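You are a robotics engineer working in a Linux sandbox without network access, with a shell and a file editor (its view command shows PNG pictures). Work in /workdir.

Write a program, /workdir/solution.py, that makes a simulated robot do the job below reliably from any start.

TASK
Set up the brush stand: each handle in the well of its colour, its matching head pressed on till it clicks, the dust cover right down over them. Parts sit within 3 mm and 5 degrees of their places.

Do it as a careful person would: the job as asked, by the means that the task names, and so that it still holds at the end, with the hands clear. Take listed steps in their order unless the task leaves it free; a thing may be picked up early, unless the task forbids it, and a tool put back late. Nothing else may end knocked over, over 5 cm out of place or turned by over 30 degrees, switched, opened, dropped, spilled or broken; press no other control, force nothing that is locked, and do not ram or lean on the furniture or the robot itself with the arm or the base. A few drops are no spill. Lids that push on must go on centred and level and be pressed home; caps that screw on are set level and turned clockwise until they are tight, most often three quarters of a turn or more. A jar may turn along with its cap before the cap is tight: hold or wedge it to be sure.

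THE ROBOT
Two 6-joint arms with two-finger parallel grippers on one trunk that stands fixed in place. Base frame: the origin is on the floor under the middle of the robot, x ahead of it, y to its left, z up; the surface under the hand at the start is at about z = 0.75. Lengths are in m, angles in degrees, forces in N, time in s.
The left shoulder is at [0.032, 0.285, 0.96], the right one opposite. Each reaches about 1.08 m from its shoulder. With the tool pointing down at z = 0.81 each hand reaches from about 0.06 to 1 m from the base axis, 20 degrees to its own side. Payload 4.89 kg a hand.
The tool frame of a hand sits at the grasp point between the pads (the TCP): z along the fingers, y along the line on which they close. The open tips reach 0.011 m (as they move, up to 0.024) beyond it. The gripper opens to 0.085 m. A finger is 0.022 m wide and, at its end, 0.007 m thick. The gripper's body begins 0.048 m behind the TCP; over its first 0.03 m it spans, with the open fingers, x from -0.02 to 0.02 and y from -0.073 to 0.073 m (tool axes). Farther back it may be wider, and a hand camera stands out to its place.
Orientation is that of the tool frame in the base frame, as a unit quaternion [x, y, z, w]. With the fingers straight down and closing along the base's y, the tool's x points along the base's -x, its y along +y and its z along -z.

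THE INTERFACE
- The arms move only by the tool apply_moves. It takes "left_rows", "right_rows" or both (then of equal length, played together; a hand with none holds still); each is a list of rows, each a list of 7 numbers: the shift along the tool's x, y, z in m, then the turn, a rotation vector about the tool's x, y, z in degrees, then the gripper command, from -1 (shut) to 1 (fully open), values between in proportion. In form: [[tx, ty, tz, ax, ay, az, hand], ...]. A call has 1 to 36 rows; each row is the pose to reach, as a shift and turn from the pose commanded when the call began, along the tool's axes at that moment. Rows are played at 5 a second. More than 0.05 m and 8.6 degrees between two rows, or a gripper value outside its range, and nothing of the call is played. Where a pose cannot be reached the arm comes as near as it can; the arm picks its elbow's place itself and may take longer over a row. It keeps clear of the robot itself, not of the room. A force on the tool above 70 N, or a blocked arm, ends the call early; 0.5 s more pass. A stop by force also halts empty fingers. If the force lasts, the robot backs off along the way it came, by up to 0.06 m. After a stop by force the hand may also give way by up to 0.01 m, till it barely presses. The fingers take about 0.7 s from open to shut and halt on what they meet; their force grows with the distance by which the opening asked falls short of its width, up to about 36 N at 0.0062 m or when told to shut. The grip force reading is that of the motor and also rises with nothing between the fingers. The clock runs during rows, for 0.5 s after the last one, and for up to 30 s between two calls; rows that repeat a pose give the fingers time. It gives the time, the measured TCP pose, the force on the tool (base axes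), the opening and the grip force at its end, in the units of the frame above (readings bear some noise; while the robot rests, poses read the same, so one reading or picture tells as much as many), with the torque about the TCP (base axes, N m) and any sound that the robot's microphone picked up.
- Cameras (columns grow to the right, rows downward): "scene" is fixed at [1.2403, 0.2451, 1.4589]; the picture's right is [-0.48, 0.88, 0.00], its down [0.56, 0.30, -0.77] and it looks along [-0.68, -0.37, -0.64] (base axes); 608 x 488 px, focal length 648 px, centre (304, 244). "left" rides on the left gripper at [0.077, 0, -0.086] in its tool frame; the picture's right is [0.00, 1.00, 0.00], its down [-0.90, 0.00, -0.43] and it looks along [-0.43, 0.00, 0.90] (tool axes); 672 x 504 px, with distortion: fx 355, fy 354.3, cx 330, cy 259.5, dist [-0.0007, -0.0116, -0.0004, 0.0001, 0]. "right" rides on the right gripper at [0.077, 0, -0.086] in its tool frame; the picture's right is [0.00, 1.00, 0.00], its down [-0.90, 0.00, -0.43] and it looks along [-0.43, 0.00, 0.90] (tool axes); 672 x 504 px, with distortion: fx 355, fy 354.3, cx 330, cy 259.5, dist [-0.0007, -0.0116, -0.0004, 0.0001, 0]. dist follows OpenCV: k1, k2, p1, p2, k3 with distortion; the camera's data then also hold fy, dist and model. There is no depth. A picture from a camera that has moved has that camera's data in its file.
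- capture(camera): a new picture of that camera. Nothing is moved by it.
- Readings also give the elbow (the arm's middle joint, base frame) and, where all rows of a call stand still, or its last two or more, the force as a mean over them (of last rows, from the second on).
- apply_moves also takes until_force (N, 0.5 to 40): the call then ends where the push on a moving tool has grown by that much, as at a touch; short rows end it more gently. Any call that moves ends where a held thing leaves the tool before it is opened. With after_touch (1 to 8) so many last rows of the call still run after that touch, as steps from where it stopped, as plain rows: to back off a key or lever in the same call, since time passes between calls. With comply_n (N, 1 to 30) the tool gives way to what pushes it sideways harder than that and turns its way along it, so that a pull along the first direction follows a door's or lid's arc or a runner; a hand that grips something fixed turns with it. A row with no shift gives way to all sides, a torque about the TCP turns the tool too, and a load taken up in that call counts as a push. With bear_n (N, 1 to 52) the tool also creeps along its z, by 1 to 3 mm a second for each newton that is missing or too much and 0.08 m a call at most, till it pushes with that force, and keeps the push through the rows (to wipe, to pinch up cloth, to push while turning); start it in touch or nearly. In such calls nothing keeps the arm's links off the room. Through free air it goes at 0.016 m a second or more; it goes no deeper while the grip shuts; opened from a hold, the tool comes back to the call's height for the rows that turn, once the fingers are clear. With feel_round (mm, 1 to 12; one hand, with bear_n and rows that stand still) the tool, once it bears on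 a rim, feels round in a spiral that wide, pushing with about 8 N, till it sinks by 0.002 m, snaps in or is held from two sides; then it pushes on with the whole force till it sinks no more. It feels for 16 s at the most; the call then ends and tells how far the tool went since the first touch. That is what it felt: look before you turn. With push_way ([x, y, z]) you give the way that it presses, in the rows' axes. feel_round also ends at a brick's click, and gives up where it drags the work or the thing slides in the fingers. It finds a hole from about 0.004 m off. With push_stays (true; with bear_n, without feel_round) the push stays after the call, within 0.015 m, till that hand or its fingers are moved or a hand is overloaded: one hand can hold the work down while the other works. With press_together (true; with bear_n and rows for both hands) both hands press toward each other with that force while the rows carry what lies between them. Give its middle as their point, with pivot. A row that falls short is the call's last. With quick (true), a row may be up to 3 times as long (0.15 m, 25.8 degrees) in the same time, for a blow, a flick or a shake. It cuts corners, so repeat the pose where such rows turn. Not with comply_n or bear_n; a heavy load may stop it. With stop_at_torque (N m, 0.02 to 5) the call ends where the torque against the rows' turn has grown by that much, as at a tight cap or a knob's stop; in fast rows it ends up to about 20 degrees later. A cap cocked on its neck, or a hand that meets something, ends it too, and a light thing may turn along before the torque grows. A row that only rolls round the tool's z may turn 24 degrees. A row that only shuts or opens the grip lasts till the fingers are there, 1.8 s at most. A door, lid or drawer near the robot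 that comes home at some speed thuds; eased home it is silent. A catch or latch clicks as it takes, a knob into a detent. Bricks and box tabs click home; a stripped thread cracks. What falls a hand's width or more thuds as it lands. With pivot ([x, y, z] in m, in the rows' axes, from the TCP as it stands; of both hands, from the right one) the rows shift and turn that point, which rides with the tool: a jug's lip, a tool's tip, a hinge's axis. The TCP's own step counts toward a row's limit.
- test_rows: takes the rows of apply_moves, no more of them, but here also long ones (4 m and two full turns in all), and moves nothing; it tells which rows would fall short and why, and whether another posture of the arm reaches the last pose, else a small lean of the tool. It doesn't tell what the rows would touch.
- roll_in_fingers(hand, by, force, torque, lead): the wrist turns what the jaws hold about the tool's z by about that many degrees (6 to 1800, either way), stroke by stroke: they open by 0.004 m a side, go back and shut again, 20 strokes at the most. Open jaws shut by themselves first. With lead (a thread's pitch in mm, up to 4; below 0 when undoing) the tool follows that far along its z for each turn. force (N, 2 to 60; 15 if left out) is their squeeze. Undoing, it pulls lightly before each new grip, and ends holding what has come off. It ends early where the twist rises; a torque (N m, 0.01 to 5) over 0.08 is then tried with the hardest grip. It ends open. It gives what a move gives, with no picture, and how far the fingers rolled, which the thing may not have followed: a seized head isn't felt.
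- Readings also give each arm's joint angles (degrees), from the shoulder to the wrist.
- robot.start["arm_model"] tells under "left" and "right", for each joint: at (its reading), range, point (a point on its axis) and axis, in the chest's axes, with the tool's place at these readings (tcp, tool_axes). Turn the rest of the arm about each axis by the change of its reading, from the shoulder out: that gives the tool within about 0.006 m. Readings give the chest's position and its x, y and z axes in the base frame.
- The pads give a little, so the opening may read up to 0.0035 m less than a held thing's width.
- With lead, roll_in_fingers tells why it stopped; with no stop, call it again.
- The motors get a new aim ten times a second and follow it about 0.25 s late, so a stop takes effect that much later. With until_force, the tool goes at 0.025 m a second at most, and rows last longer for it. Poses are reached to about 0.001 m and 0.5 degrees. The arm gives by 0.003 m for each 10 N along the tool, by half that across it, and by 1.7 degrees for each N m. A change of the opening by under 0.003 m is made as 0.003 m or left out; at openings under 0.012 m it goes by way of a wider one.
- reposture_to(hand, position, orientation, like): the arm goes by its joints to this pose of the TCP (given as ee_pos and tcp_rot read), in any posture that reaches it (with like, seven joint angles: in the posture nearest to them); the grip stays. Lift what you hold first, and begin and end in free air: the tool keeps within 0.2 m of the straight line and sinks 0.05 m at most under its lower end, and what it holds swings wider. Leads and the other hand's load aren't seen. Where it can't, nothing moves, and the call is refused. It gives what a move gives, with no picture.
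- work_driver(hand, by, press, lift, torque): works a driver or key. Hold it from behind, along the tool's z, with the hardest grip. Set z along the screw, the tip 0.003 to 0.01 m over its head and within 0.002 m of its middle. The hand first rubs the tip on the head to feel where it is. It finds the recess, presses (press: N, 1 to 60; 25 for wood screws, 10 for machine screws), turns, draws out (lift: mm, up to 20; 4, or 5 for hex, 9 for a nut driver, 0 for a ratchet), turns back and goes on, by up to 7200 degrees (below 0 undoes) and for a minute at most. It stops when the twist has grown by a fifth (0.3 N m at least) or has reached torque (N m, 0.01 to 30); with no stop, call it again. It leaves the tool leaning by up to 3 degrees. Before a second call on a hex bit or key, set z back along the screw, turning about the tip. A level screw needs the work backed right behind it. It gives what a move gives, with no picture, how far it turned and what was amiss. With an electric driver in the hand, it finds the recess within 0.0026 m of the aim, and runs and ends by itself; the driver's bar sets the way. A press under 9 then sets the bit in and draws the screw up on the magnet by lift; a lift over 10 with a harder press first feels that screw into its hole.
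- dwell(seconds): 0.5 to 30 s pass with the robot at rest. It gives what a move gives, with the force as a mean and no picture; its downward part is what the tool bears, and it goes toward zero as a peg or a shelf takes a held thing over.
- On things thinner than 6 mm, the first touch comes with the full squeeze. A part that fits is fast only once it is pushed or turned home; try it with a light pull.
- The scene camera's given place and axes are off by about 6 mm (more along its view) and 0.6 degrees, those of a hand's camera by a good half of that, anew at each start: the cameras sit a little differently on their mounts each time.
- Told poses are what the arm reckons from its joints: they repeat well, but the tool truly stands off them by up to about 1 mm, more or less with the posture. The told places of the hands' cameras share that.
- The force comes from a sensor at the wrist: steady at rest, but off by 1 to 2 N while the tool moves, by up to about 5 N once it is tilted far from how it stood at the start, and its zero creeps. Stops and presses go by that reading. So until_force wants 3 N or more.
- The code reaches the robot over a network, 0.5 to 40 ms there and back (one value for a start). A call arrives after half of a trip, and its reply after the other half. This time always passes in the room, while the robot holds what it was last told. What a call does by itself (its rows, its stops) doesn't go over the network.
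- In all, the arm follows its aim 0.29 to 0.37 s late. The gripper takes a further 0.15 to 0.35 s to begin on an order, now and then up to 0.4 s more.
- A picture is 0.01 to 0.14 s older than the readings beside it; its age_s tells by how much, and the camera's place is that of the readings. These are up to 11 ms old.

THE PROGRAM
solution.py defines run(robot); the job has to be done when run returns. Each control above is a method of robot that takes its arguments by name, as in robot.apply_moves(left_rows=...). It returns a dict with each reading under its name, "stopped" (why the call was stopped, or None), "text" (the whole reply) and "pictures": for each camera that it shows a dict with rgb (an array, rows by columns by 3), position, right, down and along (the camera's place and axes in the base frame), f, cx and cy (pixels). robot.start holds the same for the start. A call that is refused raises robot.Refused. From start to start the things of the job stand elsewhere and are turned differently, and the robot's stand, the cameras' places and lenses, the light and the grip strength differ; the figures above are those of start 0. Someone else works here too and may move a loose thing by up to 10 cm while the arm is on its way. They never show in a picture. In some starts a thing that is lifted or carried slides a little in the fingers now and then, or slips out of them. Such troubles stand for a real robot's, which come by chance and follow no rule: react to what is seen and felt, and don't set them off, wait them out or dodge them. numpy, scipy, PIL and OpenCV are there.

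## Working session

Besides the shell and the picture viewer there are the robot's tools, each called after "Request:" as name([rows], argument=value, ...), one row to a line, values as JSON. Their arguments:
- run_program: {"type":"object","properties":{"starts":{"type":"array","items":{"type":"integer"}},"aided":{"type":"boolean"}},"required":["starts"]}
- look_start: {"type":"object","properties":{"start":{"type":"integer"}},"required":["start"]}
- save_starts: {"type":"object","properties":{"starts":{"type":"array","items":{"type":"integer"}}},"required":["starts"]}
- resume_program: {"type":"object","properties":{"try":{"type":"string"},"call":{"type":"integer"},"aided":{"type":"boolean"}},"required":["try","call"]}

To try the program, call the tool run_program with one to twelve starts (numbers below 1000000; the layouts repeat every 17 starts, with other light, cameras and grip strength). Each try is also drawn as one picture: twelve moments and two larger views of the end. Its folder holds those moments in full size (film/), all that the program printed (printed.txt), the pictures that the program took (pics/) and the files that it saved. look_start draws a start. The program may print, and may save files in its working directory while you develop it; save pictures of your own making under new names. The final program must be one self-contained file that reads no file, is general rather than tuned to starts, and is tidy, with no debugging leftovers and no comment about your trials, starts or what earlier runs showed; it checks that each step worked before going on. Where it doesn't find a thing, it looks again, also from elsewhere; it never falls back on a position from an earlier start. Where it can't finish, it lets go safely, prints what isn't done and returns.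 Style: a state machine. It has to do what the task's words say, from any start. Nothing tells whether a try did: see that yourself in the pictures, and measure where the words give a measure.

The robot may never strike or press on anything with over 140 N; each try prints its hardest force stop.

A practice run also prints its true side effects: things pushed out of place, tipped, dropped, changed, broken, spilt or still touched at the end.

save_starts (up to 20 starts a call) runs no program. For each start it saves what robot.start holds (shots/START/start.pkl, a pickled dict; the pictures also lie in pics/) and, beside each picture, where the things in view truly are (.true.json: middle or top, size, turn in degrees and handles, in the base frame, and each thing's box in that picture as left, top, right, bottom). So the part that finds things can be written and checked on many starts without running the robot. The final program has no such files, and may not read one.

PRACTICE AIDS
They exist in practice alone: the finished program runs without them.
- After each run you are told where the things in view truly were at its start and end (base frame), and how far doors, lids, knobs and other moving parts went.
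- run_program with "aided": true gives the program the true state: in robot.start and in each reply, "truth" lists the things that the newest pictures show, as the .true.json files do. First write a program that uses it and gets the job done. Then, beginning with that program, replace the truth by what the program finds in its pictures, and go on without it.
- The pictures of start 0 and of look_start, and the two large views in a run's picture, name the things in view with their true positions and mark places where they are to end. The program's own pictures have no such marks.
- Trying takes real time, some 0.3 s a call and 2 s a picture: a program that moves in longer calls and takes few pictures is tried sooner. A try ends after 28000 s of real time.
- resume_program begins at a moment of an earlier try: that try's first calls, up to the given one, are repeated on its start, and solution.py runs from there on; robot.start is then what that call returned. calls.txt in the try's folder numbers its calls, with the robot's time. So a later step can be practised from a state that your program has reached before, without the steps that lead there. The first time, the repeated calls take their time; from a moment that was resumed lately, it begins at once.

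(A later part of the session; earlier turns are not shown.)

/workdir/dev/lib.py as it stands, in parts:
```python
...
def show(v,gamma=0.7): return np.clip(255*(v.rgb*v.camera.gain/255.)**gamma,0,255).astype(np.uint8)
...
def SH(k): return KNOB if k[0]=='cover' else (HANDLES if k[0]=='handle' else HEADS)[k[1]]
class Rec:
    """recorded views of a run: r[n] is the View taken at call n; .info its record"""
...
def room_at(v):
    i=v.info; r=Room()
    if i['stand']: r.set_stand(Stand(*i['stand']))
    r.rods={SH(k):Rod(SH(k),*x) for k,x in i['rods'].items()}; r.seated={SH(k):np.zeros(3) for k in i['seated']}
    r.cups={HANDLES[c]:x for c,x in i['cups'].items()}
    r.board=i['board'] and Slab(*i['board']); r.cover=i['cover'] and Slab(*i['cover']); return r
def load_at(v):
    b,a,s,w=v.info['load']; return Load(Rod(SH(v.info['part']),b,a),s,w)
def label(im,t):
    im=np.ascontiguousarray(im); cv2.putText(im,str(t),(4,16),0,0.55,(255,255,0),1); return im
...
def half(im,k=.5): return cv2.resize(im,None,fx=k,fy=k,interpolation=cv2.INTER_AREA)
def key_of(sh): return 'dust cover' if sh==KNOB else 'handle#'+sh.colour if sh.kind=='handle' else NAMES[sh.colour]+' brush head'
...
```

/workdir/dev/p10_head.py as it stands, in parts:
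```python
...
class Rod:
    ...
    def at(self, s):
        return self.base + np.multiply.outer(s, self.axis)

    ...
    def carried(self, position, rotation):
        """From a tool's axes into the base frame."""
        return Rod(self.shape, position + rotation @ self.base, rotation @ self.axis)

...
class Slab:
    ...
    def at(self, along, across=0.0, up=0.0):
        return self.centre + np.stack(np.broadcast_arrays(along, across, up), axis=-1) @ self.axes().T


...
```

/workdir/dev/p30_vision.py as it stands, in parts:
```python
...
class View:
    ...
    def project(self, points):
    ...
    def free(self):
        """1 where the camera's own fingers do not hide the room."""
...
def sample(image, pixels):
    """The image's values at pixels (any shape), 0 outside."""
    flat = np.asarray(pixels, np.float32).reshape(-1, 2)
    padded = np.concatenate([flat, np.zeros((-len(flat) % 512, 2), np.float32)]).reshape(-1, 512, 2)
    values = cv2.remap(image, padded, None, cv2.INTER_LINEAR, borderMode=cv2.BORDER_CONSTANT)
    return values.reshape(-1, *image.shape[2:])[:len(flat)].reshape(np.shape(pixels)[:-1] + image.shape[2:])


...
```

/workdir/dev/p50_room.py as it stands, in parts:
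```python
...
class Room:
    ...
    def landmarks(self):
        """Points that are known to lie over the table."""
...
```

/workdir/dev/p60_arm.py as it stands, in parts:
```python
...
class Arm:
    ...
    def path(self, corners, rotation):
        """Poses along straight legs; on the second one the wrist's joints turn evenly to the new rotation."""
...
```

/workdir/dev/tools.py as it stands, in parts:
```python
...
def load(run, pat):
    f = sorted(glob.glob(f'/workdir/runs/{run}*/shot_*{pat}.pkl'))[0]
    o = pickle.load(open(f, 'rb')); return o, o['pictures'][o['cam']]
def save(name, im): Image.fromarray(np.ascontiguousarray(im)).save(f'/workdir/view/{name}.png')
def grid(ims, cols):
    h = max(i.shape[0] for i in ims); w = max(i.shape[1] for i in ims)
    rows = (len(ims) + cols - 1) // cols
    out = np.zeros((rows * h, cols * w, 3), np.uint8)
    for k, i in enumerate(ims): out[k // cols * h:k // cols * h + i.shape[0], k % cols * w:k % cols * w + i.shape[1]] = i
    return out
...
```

```bash
cd /workdir/dev; cat lib.py dev_tail.py drops.py; cat build.py; ls /workdir/runs | tail -12; ls /workdir/runs/026_start1043
```

```text
import sys, glob, pickle, time
from tools import load, save, grid, zoom
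import numpy as np
np.set_printoptions(suppress=True, linewidth=200, precision=2)
for f in sorted(glob.glob('/workdir/dev/p[0-9][0-9]_*.py')): exec(compile(open(f).read(), f, 'exec'), globals())
def views(run, hand):
    out={}; cam=None
    for f in sorted(glob.glob(f'/workdir/runs/{run}/shot*_{hand}_*.pkl')):
        o=pickle.load(open(f,'rb')); p=o['pictures'][hand]; P=np.array(o[hand+'_ee_pos']); R=Rot.from_quat(o[hand+'_tcp_rot']).as_matrix()
        cam=cam or Camera(p,P,R); out[o['tag']]=View(p,cam,P,R,o[hand+'_gripper_width'])
    return out
def truth(run):
    by={}
    for t in pickle.load(open(f'/workdir/runs/{run}/truth.pkl','rb')): by.setdefault(t['name'],[]).append(t)
    return by
NAMES=dict(pink='powder',teal='blusher',purple='contour',yellow='blending',blue='shader')
def calibrated(run,hand):
    V=views(run,hand); S=[]; 
    for t,v in V.items():
        if 'stand' not in t: continue
        if not S:
            s=find_stand(v,.792,3)
            if s: balance_white(v,s)
        s=find_stand(v,.792,5)
        s=s and fit_stand([v],s,True)
        if s is None: continue
        if S and s.colours!=st.colours: s=Stand(s.centre,s.yaw+180,s.colours[::-1])
        st=s; S.append((v,ring_centres(v,s)))
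    st=calibrate(v.camera,S,st,.1)
    for v in V.values(): v.place_camera()
    return V,st
def show(v,gamma=0.7): return np.clip(255*(v.rgb*v.camera.gain/255.)**gamma,0,255).astype(np.uint8)
from PIL import Image
def SH(k): return KNOB if k[0]=='cover' else (HANDLES if k[0]=='handle' else HEADS)[k[1]]
class Rec:
    """recorded views of a run: r[n] is the View taken at call n; .info its record"""
    def __init__(s,run):
        s.dir=glob.glob(f'/workdir/runs/{run}*')[0]; s.rec=pickle.load(open(s.dir+'/rec.pkl','rb')); s.cams={}
        for h,d in s.rec['cameras'].items():
            c=Camera.__new__(Camera); vars(c).update(d); s.cams[h]=c
        s.files=[f for f in sorted(glob.glob(s.dir+'/pics/*.png')) if not f.split('/')[-1].startswith('000')]
        s.info={v['n']:v for v in s.rec['views']}; s.index={v['n']:k for k,v in enumerate(s.rec['views'])}; s.calls={c['n']:c for c in s.rec['calls']}
    def __getitem__(s,n):
        i=s.info[n]; f=s.files[s.index[n]]; assert i['hand'] in f
        v=View(dict(rgb=np.array(Image.open(f).convert('RGB')),f=i['focal'][0],fy=i['focal'][1],cx=i['centre'][0],cy=i['centre'][1],dist=i['dist']),s.cams[i['hand']],i['position'],i['rotation'],i['opening'])
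        v.info=i; v.n=n; return v
    def of(s,state,kind=None): return [n for n,i in s.info.items() if i['state']==state and (kind is None or (i['part'] and i['part'][0]==kind))]
    def between(s,a,b): return [s[n] for n in s.info if a<=n<=b]
def room_at(v):
    i=v.info; r=Room()
    if i['stand']: r.set_stand(Stand(*i['stand']))
    r.rods={SH(k):Rod(SH(k),*x) for k,x in i['rods'].items()}; r.seated={SH(k):np.zeros(3) for k in i['seated']}
    r.cups={HANDLES[c]:x for c,x in i['cups'].items()}
    r.board=i['board'] and Slab(*i['board']); r.cover=i['cover'] and Slab(*i['cover']); return r
def load_at(v):
    b,a,s,w=v.info['load']; return Load(Rod(SH(v.info['part']),b,a),s,w)
def label(im,t):
    im=np.ascontiguousarray(im); cv2.putText(im,str(t),(4,16),0,0.55,(255,255,0),1); return im
def mark(im,v,pts,col=(0,255,0)):
    im=np.ascontiguousarray(im)
    for p in v.project(np.array(pts)).reshape(-1,2): cv2.circle(im,(int(round(p[0])),int(round(p[1]))),1,col,-1)
    return im
def half(im,k=.5): return cv2.resize(im,None,fx=k,fy=k,interpolation=cv2.INTER_AREA)
def key_of(sh): return 'dust cover' if sh==KNOB else 'handle#'+sh.colour if sh.kind=='handle' else NAMES[sh.colour]+' brush head'
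def groups(r,states):
    out=[];last=None
    for n,i in r.info.items():
        if i['state'] in states:
            if last and n-last[0]<=3 and last[1]==(i['state'],i['part']) and len(out[-1])<3: out[-1].append(n)
            else: out.append([n])
            last=(n,(i['state'],i['part']))
    return out


# ================= development only =================
import pickle, time, traceback
np.set_printoptions(suppress=True, linewidth=200, precision=1)
_LOG = []
_REC = dict(views=[], calls=[])
def _log(*a):
    _LOG.append(" ".join(str(x) for x in a))
def _mm(v): return np.round(np.asarray(v, float) * 1000, 1)
_NAMES = dict(pink='powder', teal='blusher', purple='contour', yellow='blending', blue='shader')

class _Spy:
    def __init__(self, robot):
        self.r, self.start, self.Refused = robot, robot.start, robot.Refused
        self.n, self.t, self.job, self.truth, self.state, self.pics = 0, 0, None, {}, '', 0
        self.track(robot.start.get("truth"))
        self.shifts, self.drops, self.rng = 0, 0, np.random.default_rng(int(robot.start['pictures']['scene']['rgb'].sum()))
    def track(self, truth):
        if not truth: return
        job = self.job
        arm = job and job.arm
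        held = arm and arm.load and arm.load.rod.shape
        handles = [t for t in truth if t['name'] == 'brush handle']
        keyed = {t['name']: {'tilt': 0, 'yaw': 0, **t} for t in truth if t['name'] != 'brush handle' and 'centre' in t}
        old = {k: v for k, v in self.truth.items() if k.startswith('handle#')}
        if handles and not old and len(handles) == 5:
            for c, t in zip(('purple', 'pink', 'yellow', 'blue', 'teal'), sorted(handles, key=lambda t: t['centre'][1])): keyed['handle#' + c] = t
        elif handles and old:
            ks = list(old)
            ref = [arm.load.rod.carried(arm.position, arm.rotation).at(.0435) if held and held.kind == 'handle' and k == 'handle#' + held.colour else np.array(old[k]['centre']) for k in ks]
            d = np.array([[np.linalg.norm(r - t['centre']) ** .5 for t in handles] for r in ref])
            for i, j in zip(*linear_sum_assignment(d)): keyed[ks[i]] = handles[j]
        for k, t in keyed.items():
            o = self.truth.get(k)
            if held and k == _key(held):
                rod = arm.load.rod.carried(arm.position, arm.rotation)
                c = rod.at(held.length / 2) if held != KNOB else rod.at(KNOB_HEIGHT - .085)
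                e = arm.rotation.T @ (t['centre'] - c); w = t['centre'] - c
                cur = (e, t['tilt'] - angle_between(rod.axis, UP) + (wrap(t['yaw'] - azimuth(arm.rotation @ arm.load.side), 180) if held == KNOB else 0))
                last = getattr(self, 'inhand', None)
                if last is None or last[0] is not arm.load or np.linalg.norm(last[1][0] - e) > .0016 or abs(last[1][1] - cur[1]) > 1.6:
                    yaw = f" yaw {wrap(t['yaw'] - azimuth(arm.rotation @ arm.load.side), 180):.1f}" if held == KNOB else ''
                    _log(f"    [{self.n}] TRUE in hand: tool {_mm(e)} world {_mm(w)} tilt {t['tilt']} (thought {angle_between(rod.axis, UP):.0f}){yaw}")
                    self.inhand = (arm.load, cur)
                self.truth[k] = t
            elif o is None: self.truth[k] = t
            elif np.linalg.norm(np.subtract(o['centre'], t['centre'])) > .0019 or abs(o['tilt'] - t['tilt']) > 2:
                _log(f"    [{self.n}] TRUE MOVED {k}: by {_mm(np.subtract(t['centre'], o['centre']))} to {t['centre']} yaw {o['yaw']}->{t['yaw']} tilt {o['tilt']}->{t['tilt']}" + (f" tcp {arm.position.round(3).tolist()}" if arm else ''))
                self.truth[k] = t
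    def apply_moves(self, **kw):
        self.n += 1
        if self.n > 1600 or time.time() - _T0[0] > 5000: raise RuntimeError("dev limit")
        hand = 'left' if 'left_rows' in kw else 'right'
        arm = next(a for a in self.job.arms if a.hand == hand); rows = kw[hand + '_rows']
        if _INJECT and arm.load and self.state == 'carry' and len(rows) > 6 and self.drops < _INJECT['most'] and self.rng.random() < _INJECT.get(arm.load.rod.shape.kind, 0) and arm.load.rod.shape not in _DROPPED:
            _DROPPED.append(arm.load.rod.shape)
            k = int(self.rng.integers(1, len(rows) - 2)); self.drops += 1; g = 2 * (arm.width + .012) / FULL_OPENING - 1
            o = self.r.apply_moves(**{hand + '_rows': [r[:6] + [g if j >= k else -1] for j, r in enumerate(rows[:k + 3])]})
            _log(f"    [{self.n}] NOTE injected drop at row {k}/{len(rows)} tcp {o[hand + '_ee_pos']} {[l for l in o['text'].splitlines() if 'heard' in l]}")
            o = dict(self.r.apply_moves(**{hand + '_rows': [[0] * 6 + [-1]] * 4}), stopped='injected: the held thing left the tool'); self.n += 1
        else:
            o = self.r.apply_moves(**kw)
        self.t = o['time_s']
        arm.take_readings({**o, 'text': ''})
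        heard = [l for l in o['text'].split('\n') if 'heard' in l]
        _REC['calls'].append(dict(n=self.n, kw=kw, o={k: v for k, v in o.items() if k != 'pictures'}))
        if heard or (o['stopped'] and 'was asked' not in o['stopped']): _log(f"    [{self.n}] {(o['stopped'] or '')[:70]} {heard}")
        if 'leant' in o['text']: _log(f"    [{self.n}] !! LEANT")
        if 'until_force' in kw and self.state in ('put_in', 'lay_down') and arm.load:
            rod = arm.load.rod.carried(arm.position, arm.rotation); seat = self.job.room.seat(rod.shape)
            _log(f"    [{self.n}] touch {kw['until_force']}: {'stop' if o['stopped'] else 'free'} off seat {_mm(rod.base - seat.base)} F {np.array(o[hand + '_force'])} w {arm.width * 1000:.1f}")
        self.track(o.get('truth'))
        return o
    def capture(self, **kw):
        self.n += 1
        o = self.r.capture(**kw)
        self.track(o.get('truth'))
        return o

def _key(shape):
    return 'dust cover' if shape == KNOB else 'handle#' + shape.colour if shape.kind == 'handle' else _NAMES[shape.colour] + ' brush head'

def _wrap_state(name):
    f = getattr(Job, name)
    def g(self, *a):
        spy = self.robot; spy.state = name; t0 = time.process_time()
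        if name not in ('choose', 'let_go'): _log(f"[{spy.n}] t={spy.t:.0f} {name} {self.part or ''} {self.arm.hand[0]}")
        if _INJECT and name == 'carry' and self.part != KNOB and spy.shifts < 2 and spy.rng.random() < _INJECT.get('stand', 0):
            room, old = self.room, self.room.stand; room.stand = None; seated, room.seated = room.seated, {}; others = room.things(self.part); room.stand, room.seated = old, seated
            for _ in range(50):
                new = Stand(old.centre + heading(spy.rng.uniform(0, 360)) * spy.rng.uniform(.02, .09), old.yaw + spy.rng.uniform(-15, 15), old.colours)
                if new.centre[0] < old.centre[0] + .02 and distances(others, new.at(*rectangle_sides(FLANGE_SIZE, (8, 3))[0].T, -.035)).min() > .02 and new.wells()[:, 0].min() > room.landmarks()[:, 0].min() + .01:
                    room.stand = new; spy.shifts += 1; _log(f"    NOTE stand memory shifted by {_mm(new.centre - old.centre)} {new.yaw - old.yaw:.0f}"); break
        try:
            return f(self, *a)
        except Exception as e:
            _log(f"    [{spy.n}] !! {type(e).__name__}: {e}"); raise
        finally:
            if time.process_time() - t0 > 8: _log(f"    cpu {time.process_time() - t0:.0f}")
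            if name == 'calibrate':
                for arm in self.arms: _log('    cam', arm.hand, _mm(arm.camera.correction[:3]), np.degrees(arm.camera.correction[3:]).round(2).tolist())
    setattr(Job, name, g)
for _n in _STATES: _wrap_state(_n)

_pick_up = Room.pick_up
def _look_pick_up(self, shape):
    _pick_up(self, shape)
    if _SPY[0].truth: _SPY[0].job.arm.view()
Room.pick_up = _look_pick_up

_view = Arm.view
def _rec_view(self):
    v = _view(self); spy = self.robot; job = spy.job
    _REC['views'].append(dict(n=spy.n, hand=self.hand, position=v.position, rotation=v.rotation, opening=v.opening, focal=v.focal, centre=v.centre, dist=v.dist,
        state=spy.state, part=job.part and (job.part.kind, job.part.colour), truth=dict(spy.truth),
        load=self.load and (self.load.rod.base, self.load.rod.axis, self.load.side, self.load.width),
        stand=job.room.stand and (job.room.stand.centre, job.room.stand.yaw, job.room.stand.colours),
        rods={(s.kind, s.colour): (r.base, r.axis) for s, r in job.room.rods.items()}, seated=[(s.kind, s.colour) for s in job.room.seated],
        cups={s.colour: c for s, c in job.room.cups.items()},
        board=job.room.board and (job.room.board.centre, job.room.board.yaw), cover=job.room.cover and (job.room.cover.centre, job.room.cover.yaw)))
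    return v
Arm.view = _rec_view

_notice = Job.notice
def _log_notice(self, views, shape):
    ok = _notice(self, views, shape); rod = self.room.place_of(shape); t = self.robot.truth.get(_key(shape))
    if shape == self.part or self.robot.state in ('survey', 'overview'):
        if rod is not None and (ok or shape == self.part):
            c = rod.at(shape.length / 2) if shape != KNOB else rod.at(KNOB_HEIGHT - .085)
            err = f"err {_mm(c - t['centre'])} tilt {angle_between(rod.axis, UP):.0f}/{t['tilt']}" if t else f"at {c.round(3).tolist()} tilt {angle_between(rod.axis, UP):.0f}"
            if shape == self.part or not t or np.linalg.norm(c - t['centre']) > .003:
                _log(f"    {'saw' if ok else 'NOT seen'} {shape} {err}" + (f" az {azimuth(rod.axis):.0f}" if not rod.upright else '') + (f" yaw {self.room.cover.yaw:.1f}/{t and t['yaw']}" if shape == KNOB else ''))
    return ok
Job.notice = _log_notice

_set_stand = Room.set_stand
def _log_set_stand(self, stand):
    old = self.stand; _set_stand(self, stand); t = _SPY[0].truth.get('brush stand')
    d = old and np.linalg.norm(stand.wells() - old.wells(), axis=1).max()
    if not old or d > .0008 or _SPY[0].state == 'calibrate':
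        _log(f"    stand {'change ' + str(_mm(stand.centre - old.centre)) + f' {wrap(stand.yaw - old.yaw):.2f}' if old else stand.colours}" + (f" err {_mm(stand.centre - t['centre'] - .021 * UP)} {wrap(stand.yaw - t['yaw'], 180):.1f}" if t else ''))
Room.set_stand = _log_set_stand
_SPY = []
_DROPPED = []
def _each_run(self):
    spy, room, state = self.robot, self.room, self.overview
    def abandon(shape, why):
        _log(f"[{spy.n}] ABANDON {shape}: {why}")
        for s in {shape, HEADS[shape.colour]}:
            if s in PARTS: PARTS.remove(s); STAGES[s.kind].remove(s)
        t = spy.truth.get(_key(shape))
        if t and t['centre'][2] < .7: room.rods.pop(shape, None)
        self.hints = []; room.leeway = 0.0
    PARTS[:] = [*HANDLES.values(), *HEADS.values(), KNOB]; STAGES.update(handle=list(HANDLES.values()), head=list(HEADS.values()))
    for _ in range(520):
        try: state = state()
        except (Trouble, self.robot.Refused):
            self.setbacks[self.part] += 1; state = self.recover
        if state is None or self.stage() == 'cover' and not self.arm.load and not _INJECT.get('cover') and self.inspected_for == 'cover': return
        for s in list(PARTS):
            t = spy.truth.get(_key(s))
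            if s in PARTS and s != KNOB and t and t['centre'][2] < .7 and state in (self.recover, self.survey) and not self.arm.load: abandon(s, 'floor')
        if self.setbacks[self.part] > 8:
            if self.arm.load and self.arm.holds(): return
            if self.part == KNOB or self.part is None: return
            lost = self.missing() or [self.part]
            if KNOB in lost: return
            self.setbacks[self.part] = 0
            for s in lost: abandon(s, 'setbacks')
            state = self.recover
if _INJECT and _INJECT.get('each'): Job.run = _each_run
_T0 = [time.time()]

def run(robot):
    spy = _Spy(robot); _SPY[:] = [spy]; _LOG.clear(); _DROPPED.clear(); _REC['views'].clear(); _REC['calls'].clear(); t0 = _T0[0] = time.time()
    job = Job(spy); spy.job = job
    import builtins, io
    globals()['print'] = lambda *a: builtins.print(*a) if not str(a[0]).startswith('Setback') else None
    try:
        job.run()
    except Exception:
        _log(traceback.format_exc()); print("CRASH", traceback.format_exc()[-600:])
    finally:
        _log(f"end calls {spy.n} pics {len(_REC['views'])} t={spy.t:.0f} real {time.time() - t0:.0f} cpu {time.process_time():.0f}")
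        _REC['cameras'] = {a.hand: vars(a.camera) for a in job.arms}
        open('log.txt', 'w').write("\n".join(_LOG) + "\n")
        pickle.dump(_REC, open('rec.pkl', 'wb'))
"""drops.py RUN: one line per dropped part"""
import sys,glob,re
from collections import Counter
tot=Counter()
for d in sorted(glob.glob(f'/workdir/runs/{sys.argv[1]}*')):
    L=open(d+'/log.txt').read().splitlines(); parts={}; cur=None; ab={}; other=[]
    for l in L:
        m=re.match(r'\[(\d+)\] t=\d+ (\w+) (\w+ (?:handle|head|cover))? ?(\w)$',l)
        if m:
            cur=m[3]
            if cur in parts and m[2] in('take','roll_out','lay_down','put_in'): parts[cur].append({'take':'T','roll_out':'R','lay_down':'L','put_in':'P'}[m[2]])
            n=m[1]
        elif 'injected drop' in l or ('left the tool' in l and cur not in parts): parts[cur]=[f'@{n}']
        elif (m:=re.match(r'\[(\d+)\] ABANDON (.*): (.*)',l)): ab[m[2]]=m[3]
        elif '!!' in l and 'slipped' not in l:
            msg=re.sub(r'.*!! (Trouble: )?','',l); msg=msg.replace(f'the {cur}','it').replace('the fingers ','f ')[:44]
            (parts[cur] if cur in parts else other).append(f'<{msg}>')
        elif 'Traceback' in l: other.append('CRASH')
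    print(d[-9:],L[-1][:40],*other)
    for p,s in parts.items():
        out=ab.get(p,'ok' if 'P' in s else '?'); tot[p.split()[1],out]+=1
        if out!='ok' or len(s)>5 or any('<' in x for x in s): print('   ',p,out.upper(),''.join(s)[:230])
    for p in ab:
        if p not in parts: print('   ',p,'not dropped but',ab[p])
print(sorted(tot.items()))
import glob, re, sys
src=''.join(open(f).read() for f in sorted(glob.glob('/workdir/dev/p[0-9][0-9]_*.py')))
if 'final' not in sys.argv:
    job=src[src.index('# ------------------------------------------------------------ states'):src.index('def run(robot)')]
    states=[n for n,a in re.findall(r'^    def (\w+)\((self)\):',job,re.M)]
    inject=eval(sys.argv[2]) if 'inject' in sys.argv else None
    src+=f'\n\n_STATES = {states}\n_INJECT = {inject}\n'+open('/workdir/dev/dev_tail.py').read()
compile(src,'solution.py','exec')
open('/workdir/solution.py','w').write(src); print(len(src.splitlines()),'lines')
022_start3010
023_start3004
024_start3004
025_start3010
026_start1040
026_start1041
026_start1042
026_start1043
026_start1044
026_start1045
026_start1046
026_start1047
calls.txt
film
film.png
log.txt
pics
printed.txt
rec.pkl
solution.py
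```

```bash
cd /workdir/dev; cat pp.py; cat > t_fail.py <<'EOF'
"""t_fail.py RUN n : the views around call n"""
from lib import *
items=[]
for a in sys.argv[1:]:
    run,n=a.split(':'); r=Rec(run); n=int(n)
    ns=[k for k in r.info if k>=n and r.info[k]['state'] in ('locate','survey')][:3]
    items+= [label(half(show(r[k]),.62),f"{run[-4:]} {k} {r.info[k]['state']} {r.info[k]['part']}") for k in ns]
save('a',grid(items,3))
EOF
grep -n -A14 "injected drop" /workdir/runs/026_start1042/log.txt | sed -n '/\[20[0-9]\]/,+16p' | head -40 | cut -c1-170
```

```text
"""pp.py RUN n n n ... : grid of the program's pictures"""
import sys,glob,cv2,numpy as np
from PIL import Image
from tools import save,grid
d=glob.glob(f'/workdir/runs/{sys.argv[1]}*')[0]; ims=[]; k=float(sys.argv[2]); cols=int(sys.argv[3])
for n in sys.argv[4:]:
    f=glob.glob(f'{d}/pics/{int(n):03d}_*.png')[0]; im=np.array(Image.open(f).convert('RGB')); im=np.clip(255*(im/255.)**.7,0,255).astype(np.uint8)
    im=np.ascontiguousarray(cv2.resize(im,None,fx=k,fy=k,interpolation=cv2.INTER_AREA)); cv2.putText(im,n,(4,16),0,.55,(255,255,0),1); ims.append(im)
save('a',grid(ims,cols))
92:    [200] NOTE injected drop at row 2/22 tcp [0.7266, 0.155, 0.8815] []
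93-    [201] injected: the held thing left the tool []
94-    [201] TRUE in hand: tool [15.7  6.6 99.2] world [ 42.2   7.8 -91. ] tilt 90 (thought 1)
95-    [201] !! Trouble: the teal handle slipped out of the fingers
96-[201] t=375 recover teal handle r
97-[202] t=377 survey teal handle r
98-    saw teal handle err [-1.2  0.   1. ] tilt 91/90 az -91
99-[208] t=385 inspect teal handle r
100-[214] t=393 locate pink handle r
101-    saw pink handle err [0.8 0.9 0.7] tilt 90/90 az -15
102-[220] t=408 take pink handle r
103-    saw pink handle err [0.5 0.9 0.6] tilt 90/90 az -15
104-    [225] TRUE in hand: tool [-0.4  0.1 -0.4] world [ 0.4 -0.   0.4] tilt 90 (thought 90)
105-[226] t=418 lay_down pink handle r
106-    [229] touch 4.0: stop off seat [ -24.2 -208.3   -5.5] F [-0.2  1.5 -0.4] w 12.8
--
204:    [365] NOTE injected drop at row 4/21 tcp [0.7177, -0.3478, 0.8673] []
```

```bash
cd /workdir/dev; for s in 1040 1042 1043 1045 1046 1047; do echo == $s; grep -n "ABANDON" /workdir/runs/026_start$s/log.txt; done; python3 - <<'EOF'
import sys; sys.path.insert(0,'/workdir/dev')
from lib import *
for run,part in [('1042',('handle','teal')),('1043',('handle','yellow')),('1045',('handle','pink')),('1046',('handle','blue')),('1040',('head','teal')),('1040',('head','blue'))]:
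    r=Rec('026_start'+run); ns=[n for n,i in r.info.items() if i['part']==part and i['state']=='locate']
    print(run,part,ns[:12])
EOF
```

```text
== 1040
294:[596] ABANDON teal head: setbacks
351:[646] ABANDON blue head: setbacks
== 1042
194:[348] ABANDON teal handle: setbacks
238:[417] ABANDON pink head: floor
254:[436] ABANDON purple head: floor
== 1043
24:[56] ABANDON purple handle: floor
193:[323] ABANDON yellow handle: setbacks
235:[626] ABANDON blue head: setbacks
261:[901] ABANDON pink head: setbacks
== 1045
90:[416] ABANDON teal handle: setbacks
194:[640] ABANDON pink handle: setbacks
== 1046
196:[347] ABANDON blue handle: setbacks
== 1047
91:[400] ABANDON blue handle: setbacks
1042 ('handle', 'teal') [191, 193, 302, 304, 306, 308, 310, 312, 314, 316, 318, 320]
1043 ('handle', 'yellow') [89, 91, 277, 279, 281, 283, 285, 287, 289, 291, 293, 295]
1045 ('handle', 'pink') [76, 78, 478, 480, 482, 485, 487, 489, 497, 499, 501, 510]
1046 ('handle', 'blue') [138, 140, 301, 303, 305, 307, 309, 311, 313, 315, 317, 319]
1040 ('head', 'teal') [332, 334, 517, 519, 521, 528, 530, 532, 534, 536, 538, 545]
1040 ('head', 'blue') [407, 409, 411, 600, 602, 604, 606, 608, 610, 612, 614, 616]
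```

```bash
cd /workdir/dev; cat > t_fail.py <<'EOF'
from lib import *
items=[]
for a in sys.argv[1:]:
    run,ns=a.split(':'); r=Rec(run)
    items+= [label(half(show(r[int(k)]),.66),f"{run[-4:]} {k} {r.info[int(k)]['state']} {r.info[int(k)]['part']}") for k in ns.split(',')]
save('a',grid(items,3))
EOF
python3 t_fail.py 026_start1042:304 026_start1043:279 026_start1045:480 026_start1046:303 026_start1040:519,602
```

```text
Traceback (most recent call last):
  File "/workdir/dev/t_fail.py", line 5, in <module>
    items+= [label(half(show(r[int(k)]),.66),f"{run[-4:]} {k} {r.info[int(k)]['state']} {r.info[int(k)]['part']}") for k in ns.split(',')]
                             ~^^^^^^^^
  File "/workdir/dev/lib.py", line 44, in __getitem__
    i=s.info[n]; f=s.files[s.index[n]]; assert i['hand'] in f
                                               ^^^^^^^^^^^^^^
AssertionError
```

View /workdir/view/a.png

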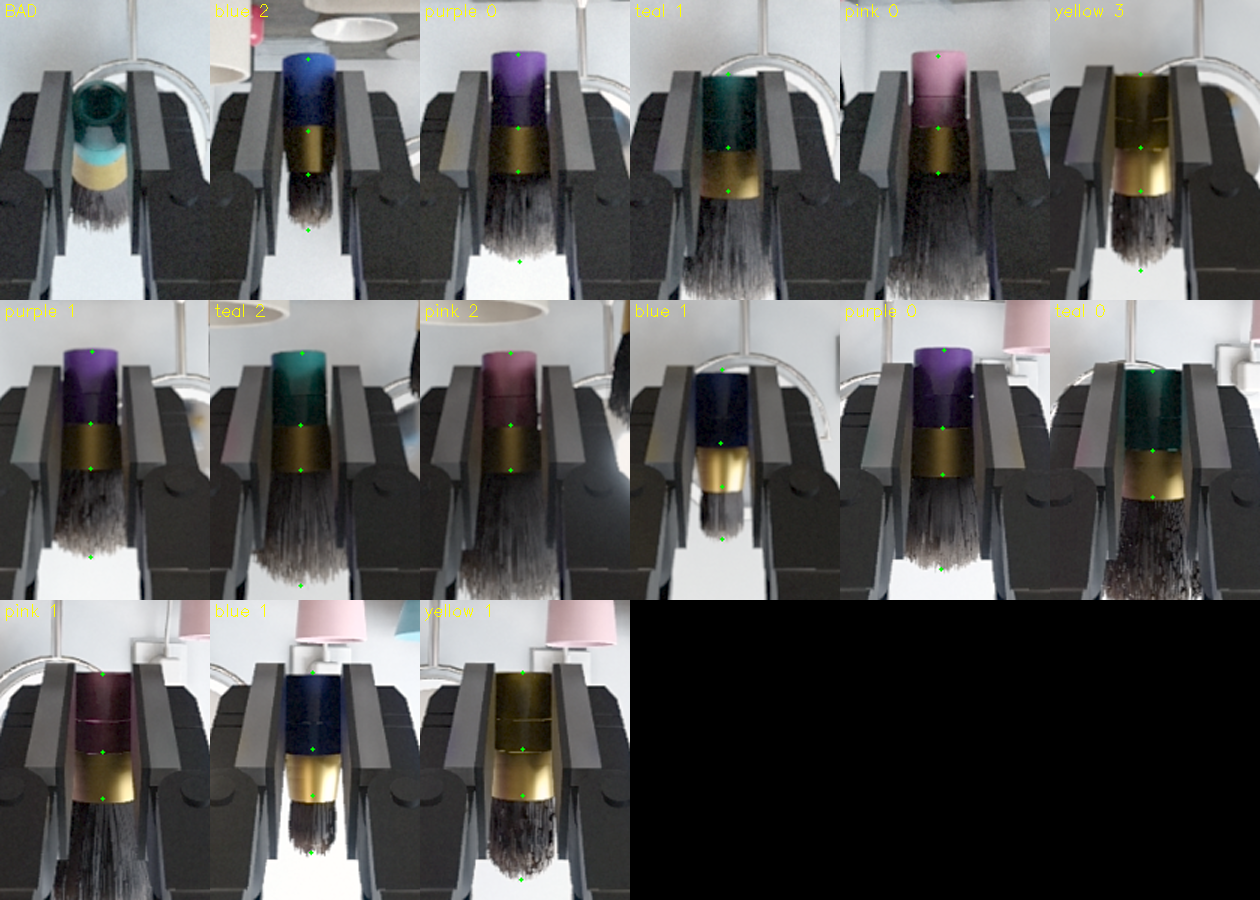

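```bash
cd /workdir/runs; for s in 1040 1042 1043 1045 1046 1047; do echo $s $(ls 026_start$s/pics/*.png | wc -l) $(tail -1 026_start$s/log.txt); done; ls 026_start1042/pics | sed -n '1,12p;390,410p' | tr '\n' ' '; head -5 026_start1042/calls.txt | cut -c1-150
```

```text
1040 259 end calls 652 pics 256 t=1230 real 1066 cpu 112
1042 204 end calls 527 pics 201 t=1022 real 914 cpu 107
1043 411 end calls 950 pics 408 t=1633 real 1363 cpu 112
1045 323 end calls 818 pics 320 t=1534 real 1316 cpu 130
1046 219 end calls 559 pics 216 t=1045 real 946 cpu 89
1047 324 end calls 803 pics 321 t=1502 real 1308 cpu 124
000_left.json 000_left.png 000_right.json 000_right.png 000_scene.json 000_scene.png 004_right.json 004_right.png 006_right.json 006_right.png 009_right.json 009_right.png 545_right.png 555_right.json 555_right.png 557_right.json 557_right.png 559_right.json 559_right.png 562_right.json 562_right.png 565_right.json 565_right.png 569_right.json 569_right.png 578_right.json 578_right.png 580_right.json 580_right.png 582_right.json 582_right.png 1 2.8 s apply_moves
2 5.9 s apply_moves
3 5.9 s capture
4 9.8 s apply_moves
5 9.8 s capture
```

```bash
cd /workdir/dev; python3 - <<'EOF'
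s=open('lib.py').read()
s=s.replace("sorted(glob.glob(s.dir+'/pics/*.png')) if","sorted(glob.glob(s.dir+'/pics/*.png'),key=lambda f:int(f.split('/')[-1].split('_')[0])) if")
open('lib.py','w').write(s)
EOF
python3 t_fail.py 026_start1042:304 026_start1043:279 026_start1045:480 026_start1046:303 026_start1040:519,602
```

```text
(no output)
```

View /workdir/view/a.png

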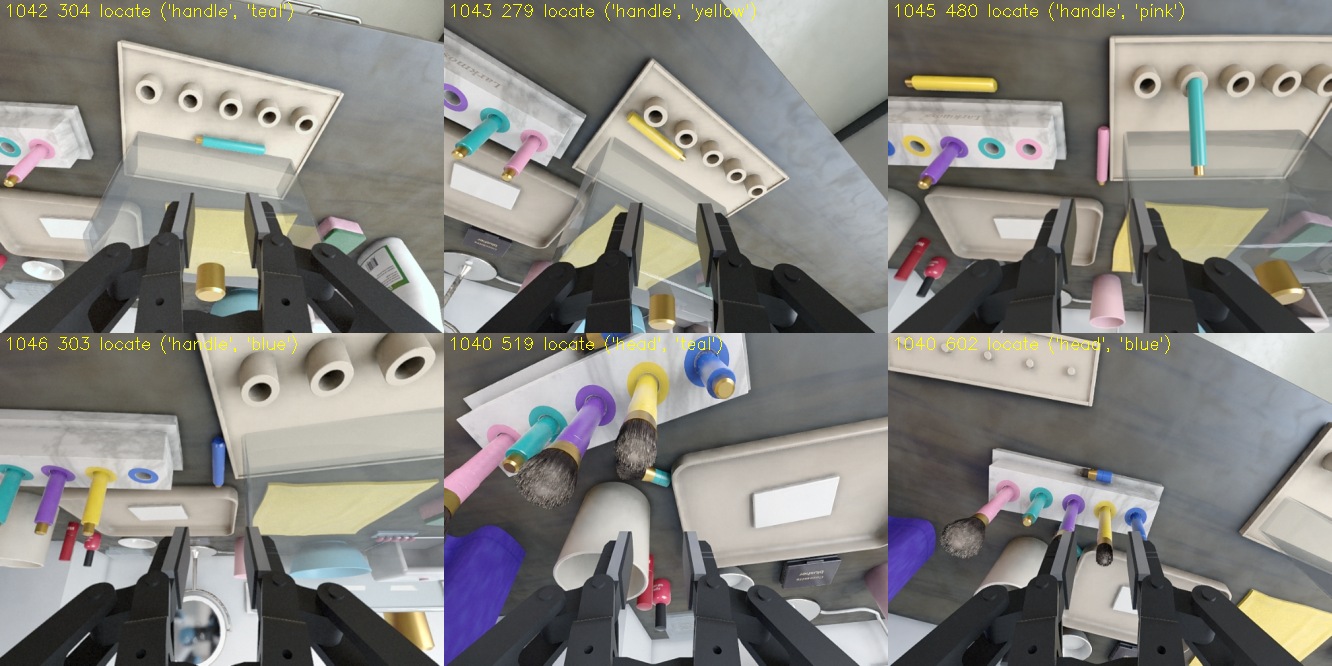

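```bash
cd /workdir/dev; python3 - <<'EOF'
import glob,re
for d in sorted(glob.glob('/workdir/runs/026*')):
    L=open(d+'/log.txt').read().splitlines()
    ab={m[1]:m[2] for l in L if (m:=re.match(r'\[\d+\] ABANDON (.*): (.*)',l))}
    for i,l in enumerate(L):
        if 'injected drop' in l:
            part=next(m[1] for k in L[i::-1] if (m:=re.match(r'\[\d+\] t=\d+ carry (\w+ \w+)',k)))
            if part in ab: print(d[-4:],part,ab[part],l[10:90],'|',next((k[20:] for k in L[i:i+4] if 'TRUE' in k),''))
EOF
python3 - <<'EOF'
import sys; sys.path.insert(0,'/workdir/dev')
from lib import *
for run,key,n0 in [('1045','handle#teal',170),('1047','handle#blue',155),('1043','shader brush head',370),('1043','powder brush head',645)]:
    r=Rec('026_start'+run); ns=[n for n,i in r.info.items() if n>=n0][:7]
    print(run,key,ns,{k:v for k,v in r.info[ns[3]]['truth'][key].items() if k in('centre','tilt','yaw')})
EOF
```

```text
1040 teal head setbacks NOTE injected drop at row 16/19 tcp [0.8793, -0.1826, 0.8995] [] | nd: tool [ 71.9  38.4 145.7] world [  72.1   49.1 -142.3] tilt 82 (thought 0)
1040 blue head setbacks NOTE injected drop at row 27/31 tcp [0.8203, -0.1126, 0.8622] [] |  contour brush head: by [-2. -2.  0.] to [0.841, -0.147, 0.759] yaw 34.0->39.0 tilt 84->84 tcp [0.82, -0.113, 0.862]
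1042 teal handle setbacks NOTE injected drop at row 2/22 tcp [0.7266, 0.155, 0.8815] [] | nd: tool [15.7  6.6 99.2] world [ 42.2   7.8 -91. ] tilt 90 (thought 1)
1042 pink head floor NOTE injected drop at row 13/23 tcp [0.7135, -0.0635, 0.8627] [] | nd: tool [731.7 703.9 450.4] world [-148.9  692.  -856.1] tilt 80 (thought 0)
1042 purple head floor NOTE injected drop at row 9/22 tcp [0.7195, -0.1358, 0.8082] [] | nd: tool [ 991.8 -128.   -25. ] world [-565.6 -205.6 -799. ] tilt 84 (thought 0)
1043 purple handle floor OTE injected drop at row 4/12 tcp [0.8506, 0.0744, 0.8816] [] | d: tool [276.5 -22.7  51.6] world [-195.2  -33.  -201.2] tilt 49 (thought 0)
1043 yellow handle setbacks OTE injected drop at row 6/20 tcp [0.8134, 0.0971, 0.88] [] | d: tool [ 58.1 105.6  69.4] world [ -7.8 105.7 -90.1] tilt 90 (thought 0)
1043 blue head setbacks NOTE injected drop at row 8/36 tcp [0.7945, -0.2064, 0.8737] [] | nd: tool [-34.7 -32.1  74.8] world [  7.3 -16.8 -86.6] tilt 87 (thought 70)
1043 pink head setbacks NOTE injected drop at row 20/23 tcp [0.8701, 0.0958, 0.8994] ['heard: thud'] | nd: tool [ 79.   65.6 135.7] world [  56.5   73.8 -142.6] tilt 80 (thought 0)
1044 blue handle floor NOTE injected drop at row 2/26 tcp [0.7126, 0.0552, 0.8818] [] | nd: tool [738.2  56.3 524.3] world [-320.8    8.1 -848.6] tilt 90 (thought 1)
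1044 purple head floor NOTE injected drop at row 6/18 tcp [0.7555, -0.2541, 0.8681] [] | nd: tool [965.9 215.7  62.1] world [-550.   159.4 -809.5] tilt 51 (thought 2)
1044 pink head floor NOTE injected drop at row 5/19 tcp [0.7443, -0.1648, 0.8081] [] | nd: tool [582.6  56.  154.3] world [-207.9   55.8 -565.8] tilt 40 (thought 0)
1045 pink handle setbacks OTE injected drop at row 6/11 tcp [0.7457, 0.0514, 0.8813] [] | d: tool [ 23.2  75.4 103.6] world [ 29.5  80.3 -98.2] tilt 90 (thought 0)
1045 teal handle setbacks NOTE injected drop at row 6/22 tcp [0.6669, 0.1604, 0.8806] [] | nd: tool [-2.3 38.4 58.3] world [ 25.2  45.2 -46.8] tilt 45 (thought 1)
1046 blue handle setbacks NOTE injected drop at row 11/20 tcp [0.8565, 0.0202, 0.9417] [] | nd: tool [ 51.8  47.  157.5] world [  46.6   48.6 -158.7] tilt 90 (thought 0)
1047 blue handle setbacks NOTE injected drop at row 6/26 tcp [0.6781, 0.0732, 0.8815] [] | nd: tool [-11.9  24.   61. ] world [ 28.3  38.3 -46.6] tilt 46 (thought 5)
1045 handle#teal [170, 172, 174, 176, 178, 180, 182] {'centre': [0.698, 0.207, 0.808], 'yaw': 101.0, 'tilt': 45}
1047 handle#blue [156, 158, 160, 162, 164, 166, 168] {'centre': [0.71, 0.113, 0.808], 'yaw': 101.0, 'tilt': 46}
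1043 shader brush head [372, 374, 376, 379, 381, 383, 386] {'tilt': 87, 'yaw': -142.0, 'centre': [0.813, -0.227, 0.766]}
1043 powder brush head [647, 649, 651, 654, 656, 658, 661] {'tilt': 80, 'yaw': 6.0, 'centre': [0.944, 0.172, 0.762]}
```

```bash
cd /workdir/dev; cat > t_vis.py <<'EOF'
from lib import *
items=[]
for run,key,n0,n1 in [('1043','shader brush head',370,440),('1043','powder brush head',645,720)]:
    r=Rec('026_start'+run); c=[]
    for n,i in r.info.items():
        if n0<=n<=n1:
            v=r[n]; p=np.array(i['truth'][key]['centre']); px=v.project(p)
            if 30<px[0]<640 and 30<px[1]<470 and sample(v.free(),px[None])[0]>.9: c.append((np.linalg.norm(p-v.eye),n,px,v))
    print([(n,round(d,2)) for d,n,_,_ in c])
    for d,n,px,v in sorted(c,key=lambda c:c[0])[:6]:
        im=np.pad(show(v),((100,100),(100,100),(0,0)))[int(px[1]):int(px[1])+200,int(px[0]):int(px[0])+200]
        items.append(label(im.copy(),f'{n} {d:.2f}'))
save('a',grid(items,6))
EOF
python3 t_vis.py
```

```text
[(372, np.float64(0.28)), (374, np.float64(0.29)), (376, np.float64(0.3)), (386, np.float64(0.28)), (388, np.float64(0.29)), (390, np.float64(0.29)), (392, np.float64(0.42)), (394, np.float64(0.35)), (396, np.float64(0.32)), (402, np.float64(0.4)), (412, np.float64(0.21)), (414, np.float64(0.25)), (416, np.float64(0.24)), (436, np.float64(0.28)), (438, np.float64(0.28)), (440, np.float64(0.29))]
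[(647, np.float64(0.38)), (649, np.float64(0.35)), (651, np.float64(0.35)), (654, np.float64(0.35)), (656, np.float64(0.37)), (661, np.float64(0.68)), (667, np.float64(0.83)), (673, np.float64(0.49)), (675, np.float64(0.42)), (677, np.float64(0.47)), (684, np.float64(0.52)), (687, np.float64(0.59)), (689, np.float64(0.51)), (693, np.float64(0.31)), (695, np.float64(0.32)), (697, np.float64(0.33)), (699, np.float64(0.43)), (701, np.float64(0.42)), (705, np.float64(0.34)), (707, np.float64(0.29)), (709, np.float64(0.29)), (711, np.float64(0.38)), (713, np.float64(0.36)), (715, np.float64(0.35)), (718, np.float64(0.29)), (720, np.float64(0.35))]
```

View /workdir/view/a.png

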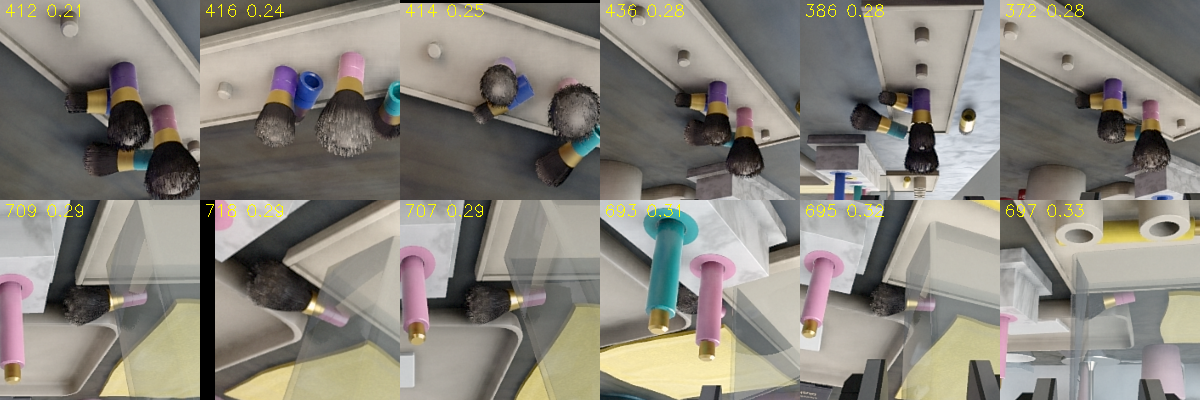

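```bash
cd /workdir/dev; cat > t_roll.py <<'EOF'
from lib import *
import re
rows=[]
for d in sorted(glob.glob('/workdir/runs/0[12][0-9]*')):
    try: L=open(d+'/log.txt').read().splitlines()
    except: continue
    if not any('injected drop' in l for l in L): continue
    r=Rec(d.split('/')[-1]); 
    for i,l in enumerate(L):
        m=re.search(r'\[(\d+)\] NOTE injected drop at row (\d+)/(\d+) tcp (\[.*?\])',l)
        if not m: continue
        n=int(m[1]); tcp=np.array(eval(m[4])); part=next(mm[1] for k in L[i::-1] if (mm:=re.match(r'\[\d+\] t=\d+ carry (\w+ \w+)',k)))
        c,k=part.split()
        if k=='cover': continue
        sh=SH((k,c)); after=[x for x in r.info if x>n]; before=[x for x in r.info if x<n]
        if len(after)<3: continue
        b=r.info[before[-1]]
        if not b['load']: continue
        v=type('V',(),dict(info=b)); room=room_at(v); ld=load_at(v); o=r.calls[n]['o']; h=b['hand']
        rod=ld.rod.carried(np.array(o[h+'_ee_pos']),Rot.from_quat(o[h+'_tcp_rot']).as_matrix())
        t=r.info[after[2]]['truth'].get(key_of(sh)); 
        if not t: continue
        p=rod.at(sh.length/2); e=np.array(t['centre']); edge=room.landmarks()[:,0].min()-.03
        rows.append((k,c,p[0]-edge,min(rod.base[2],rod.at(sh.length)[2])-.75,np.hypot(*(e-p)[:2]),e[2]<.7,(e-p)[0],d[-4:]))
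for k in('handle','head'):
    R=sorted([x for x in rows if x[0]==k],key=lambda x:x[3]); print(k,len(R))
    print(' '.join(f"{x[1][:2]}:e{x[2]*100:.0f}h{x[3]*100:.0f}d{'FLOOR' if x[5] else round(x[4]*100)}" for x in R))
EOF
python3 t_roll.py
```

```text
Traceback (most recent call last):
  File "/workdir/dev/t_roll.py", line 19, in <module>
    v=type('V',(),dict(info=b)); room=room_at(v); ld=load_at(v); o=r.calls[n]['o']; h=b['hand']
                                                                   ~~~~~~~^^^
KeyError: 70
```

```bash
cd /workdir/dev; sed -i "s/o=r.calls\[n\]\['o'\]/o=r.calls[n+1]['o']/" t_roll.py; python3 t_roll.py
```

```text
handle 52
pi:e22h6d19 pu:e16h6d2 ye:e9h6d3 bl:e8h6d5 te:e9h6d5 bl:e9h6d2 pu:e14h6d8 pi:e11h6d28 ye:e8h6d9 bl:e11h6d9 te:e16h6d4 pi:e7h6dFLOOR bl:e18h6d2 ye:e10h6d11 pi:e15h6d7 pu:e10h6d11 pu:e14h6dFLOOR te:e13h6d0 pi:e17h6d9 pu:e17h6d1 pi:e14h6d8 pi:e19h6d2 ye:e17h6d10 bl:e11h6d3 te:e13h6d1 te:e4h6d4 pu:e12h6d5 ye:e13h6d2 te:e16h6d5 bl:e8h6dFLOOR pi:e7h6d18 bl:e15h6d3 pi:e12h6d1 te:e10h6d7 pu:e12h6d10 te:e17h6d12 pi:e22h6d8 te:e18h6d4 pu:e12h6d2 ye:e13h6d0 ye:e10h6d4 pu:e15h6d5 ye:e19h6d0 pu:e15h6d15 bl:e10h6d3 pi:e20h6d9 pu:e13h6d11 te:e8h8d5 pi:e12h8d3 te:e2h12dFLOOR bl:e18h12d7 bl:e8h12d4
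head 45
ye:e10h3d1 ye:e9h3d7 pi:e11h3d8 te:e6h3d6 pu:e9h3dFLOOR pi:e13h3dFLOOR te:e13h4d12 pi:e12h5d3 ye:e15h5d2 pi:e6h5d10 te:e15h5d9 pi:e11h5d5 ye:e14h5d1 pi:e10h7d4 pi:e8h9dFLOOR te:e15h9d3 bl:e16h9d1 bl:e17h9d2 bl:e17h9d3 pu:e10h9d26 pu:e11h9d4 pu:e9h9d12 bl:e12h9d4 bl:e8h9d8 te:e10h9d3 pu:e14h9dFLOOR pu:e13h9d3 bl:e9h10d2 bl:e2h11d0 ye:e15h11d6 te:e10h12d12 ye:e19h12d12 ye:e19h12d10 te:e20h12d12 pi:e9h12d1 pu:e19h12d2 pi:e17h12d9 pi:e17h12d5 pu:e17h12d2 te:e23h12d9 ye:e18h12d16 pi:e21h12d15 ye:e18h13d6 pi:e21h13d12 te:e23h27d5
```

```bash
cd /workdir/dev; ls /workdir/shots | head -30 | tr '\n' ' '; python3 - <<'EOF'
import sys; sys.path.insert(0,'/workdir/dev')
from lib import *
ims=[]
for s in range(17):
    d=pickle.load(open(f'/workdir/shots/{s}/start.pkl','rb')); p=d['pictures']['scene']
    xs,ys=np.meshgrid(np.arange(1.15,.55,-.004),np.arange(.7,-.6,-.004),indexing='ij'); P=np.stack([xs,ys,np.full_like(xs,.75)],-1)-p['position']
    z=P@p['along']; px=np.stack([P@p['right']/z*p['f']+p['cx'],P@p['down']/z*p['f']+p['cy']],-1).astype(np.float32)
    im=cv2.remap(p['rgb'],px,None,cv2.INTER_LINEAR); ims.append(label(np.clip(255*(im/255.)**.7,0,255).astype(np.uint8),s))
save('a',grid(ims,4))
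EOF
```

```text
0 1 10 11 12 13 14 15 16 18 19 2 23 28 3 33 35 4 5 6 7 8 9 
```

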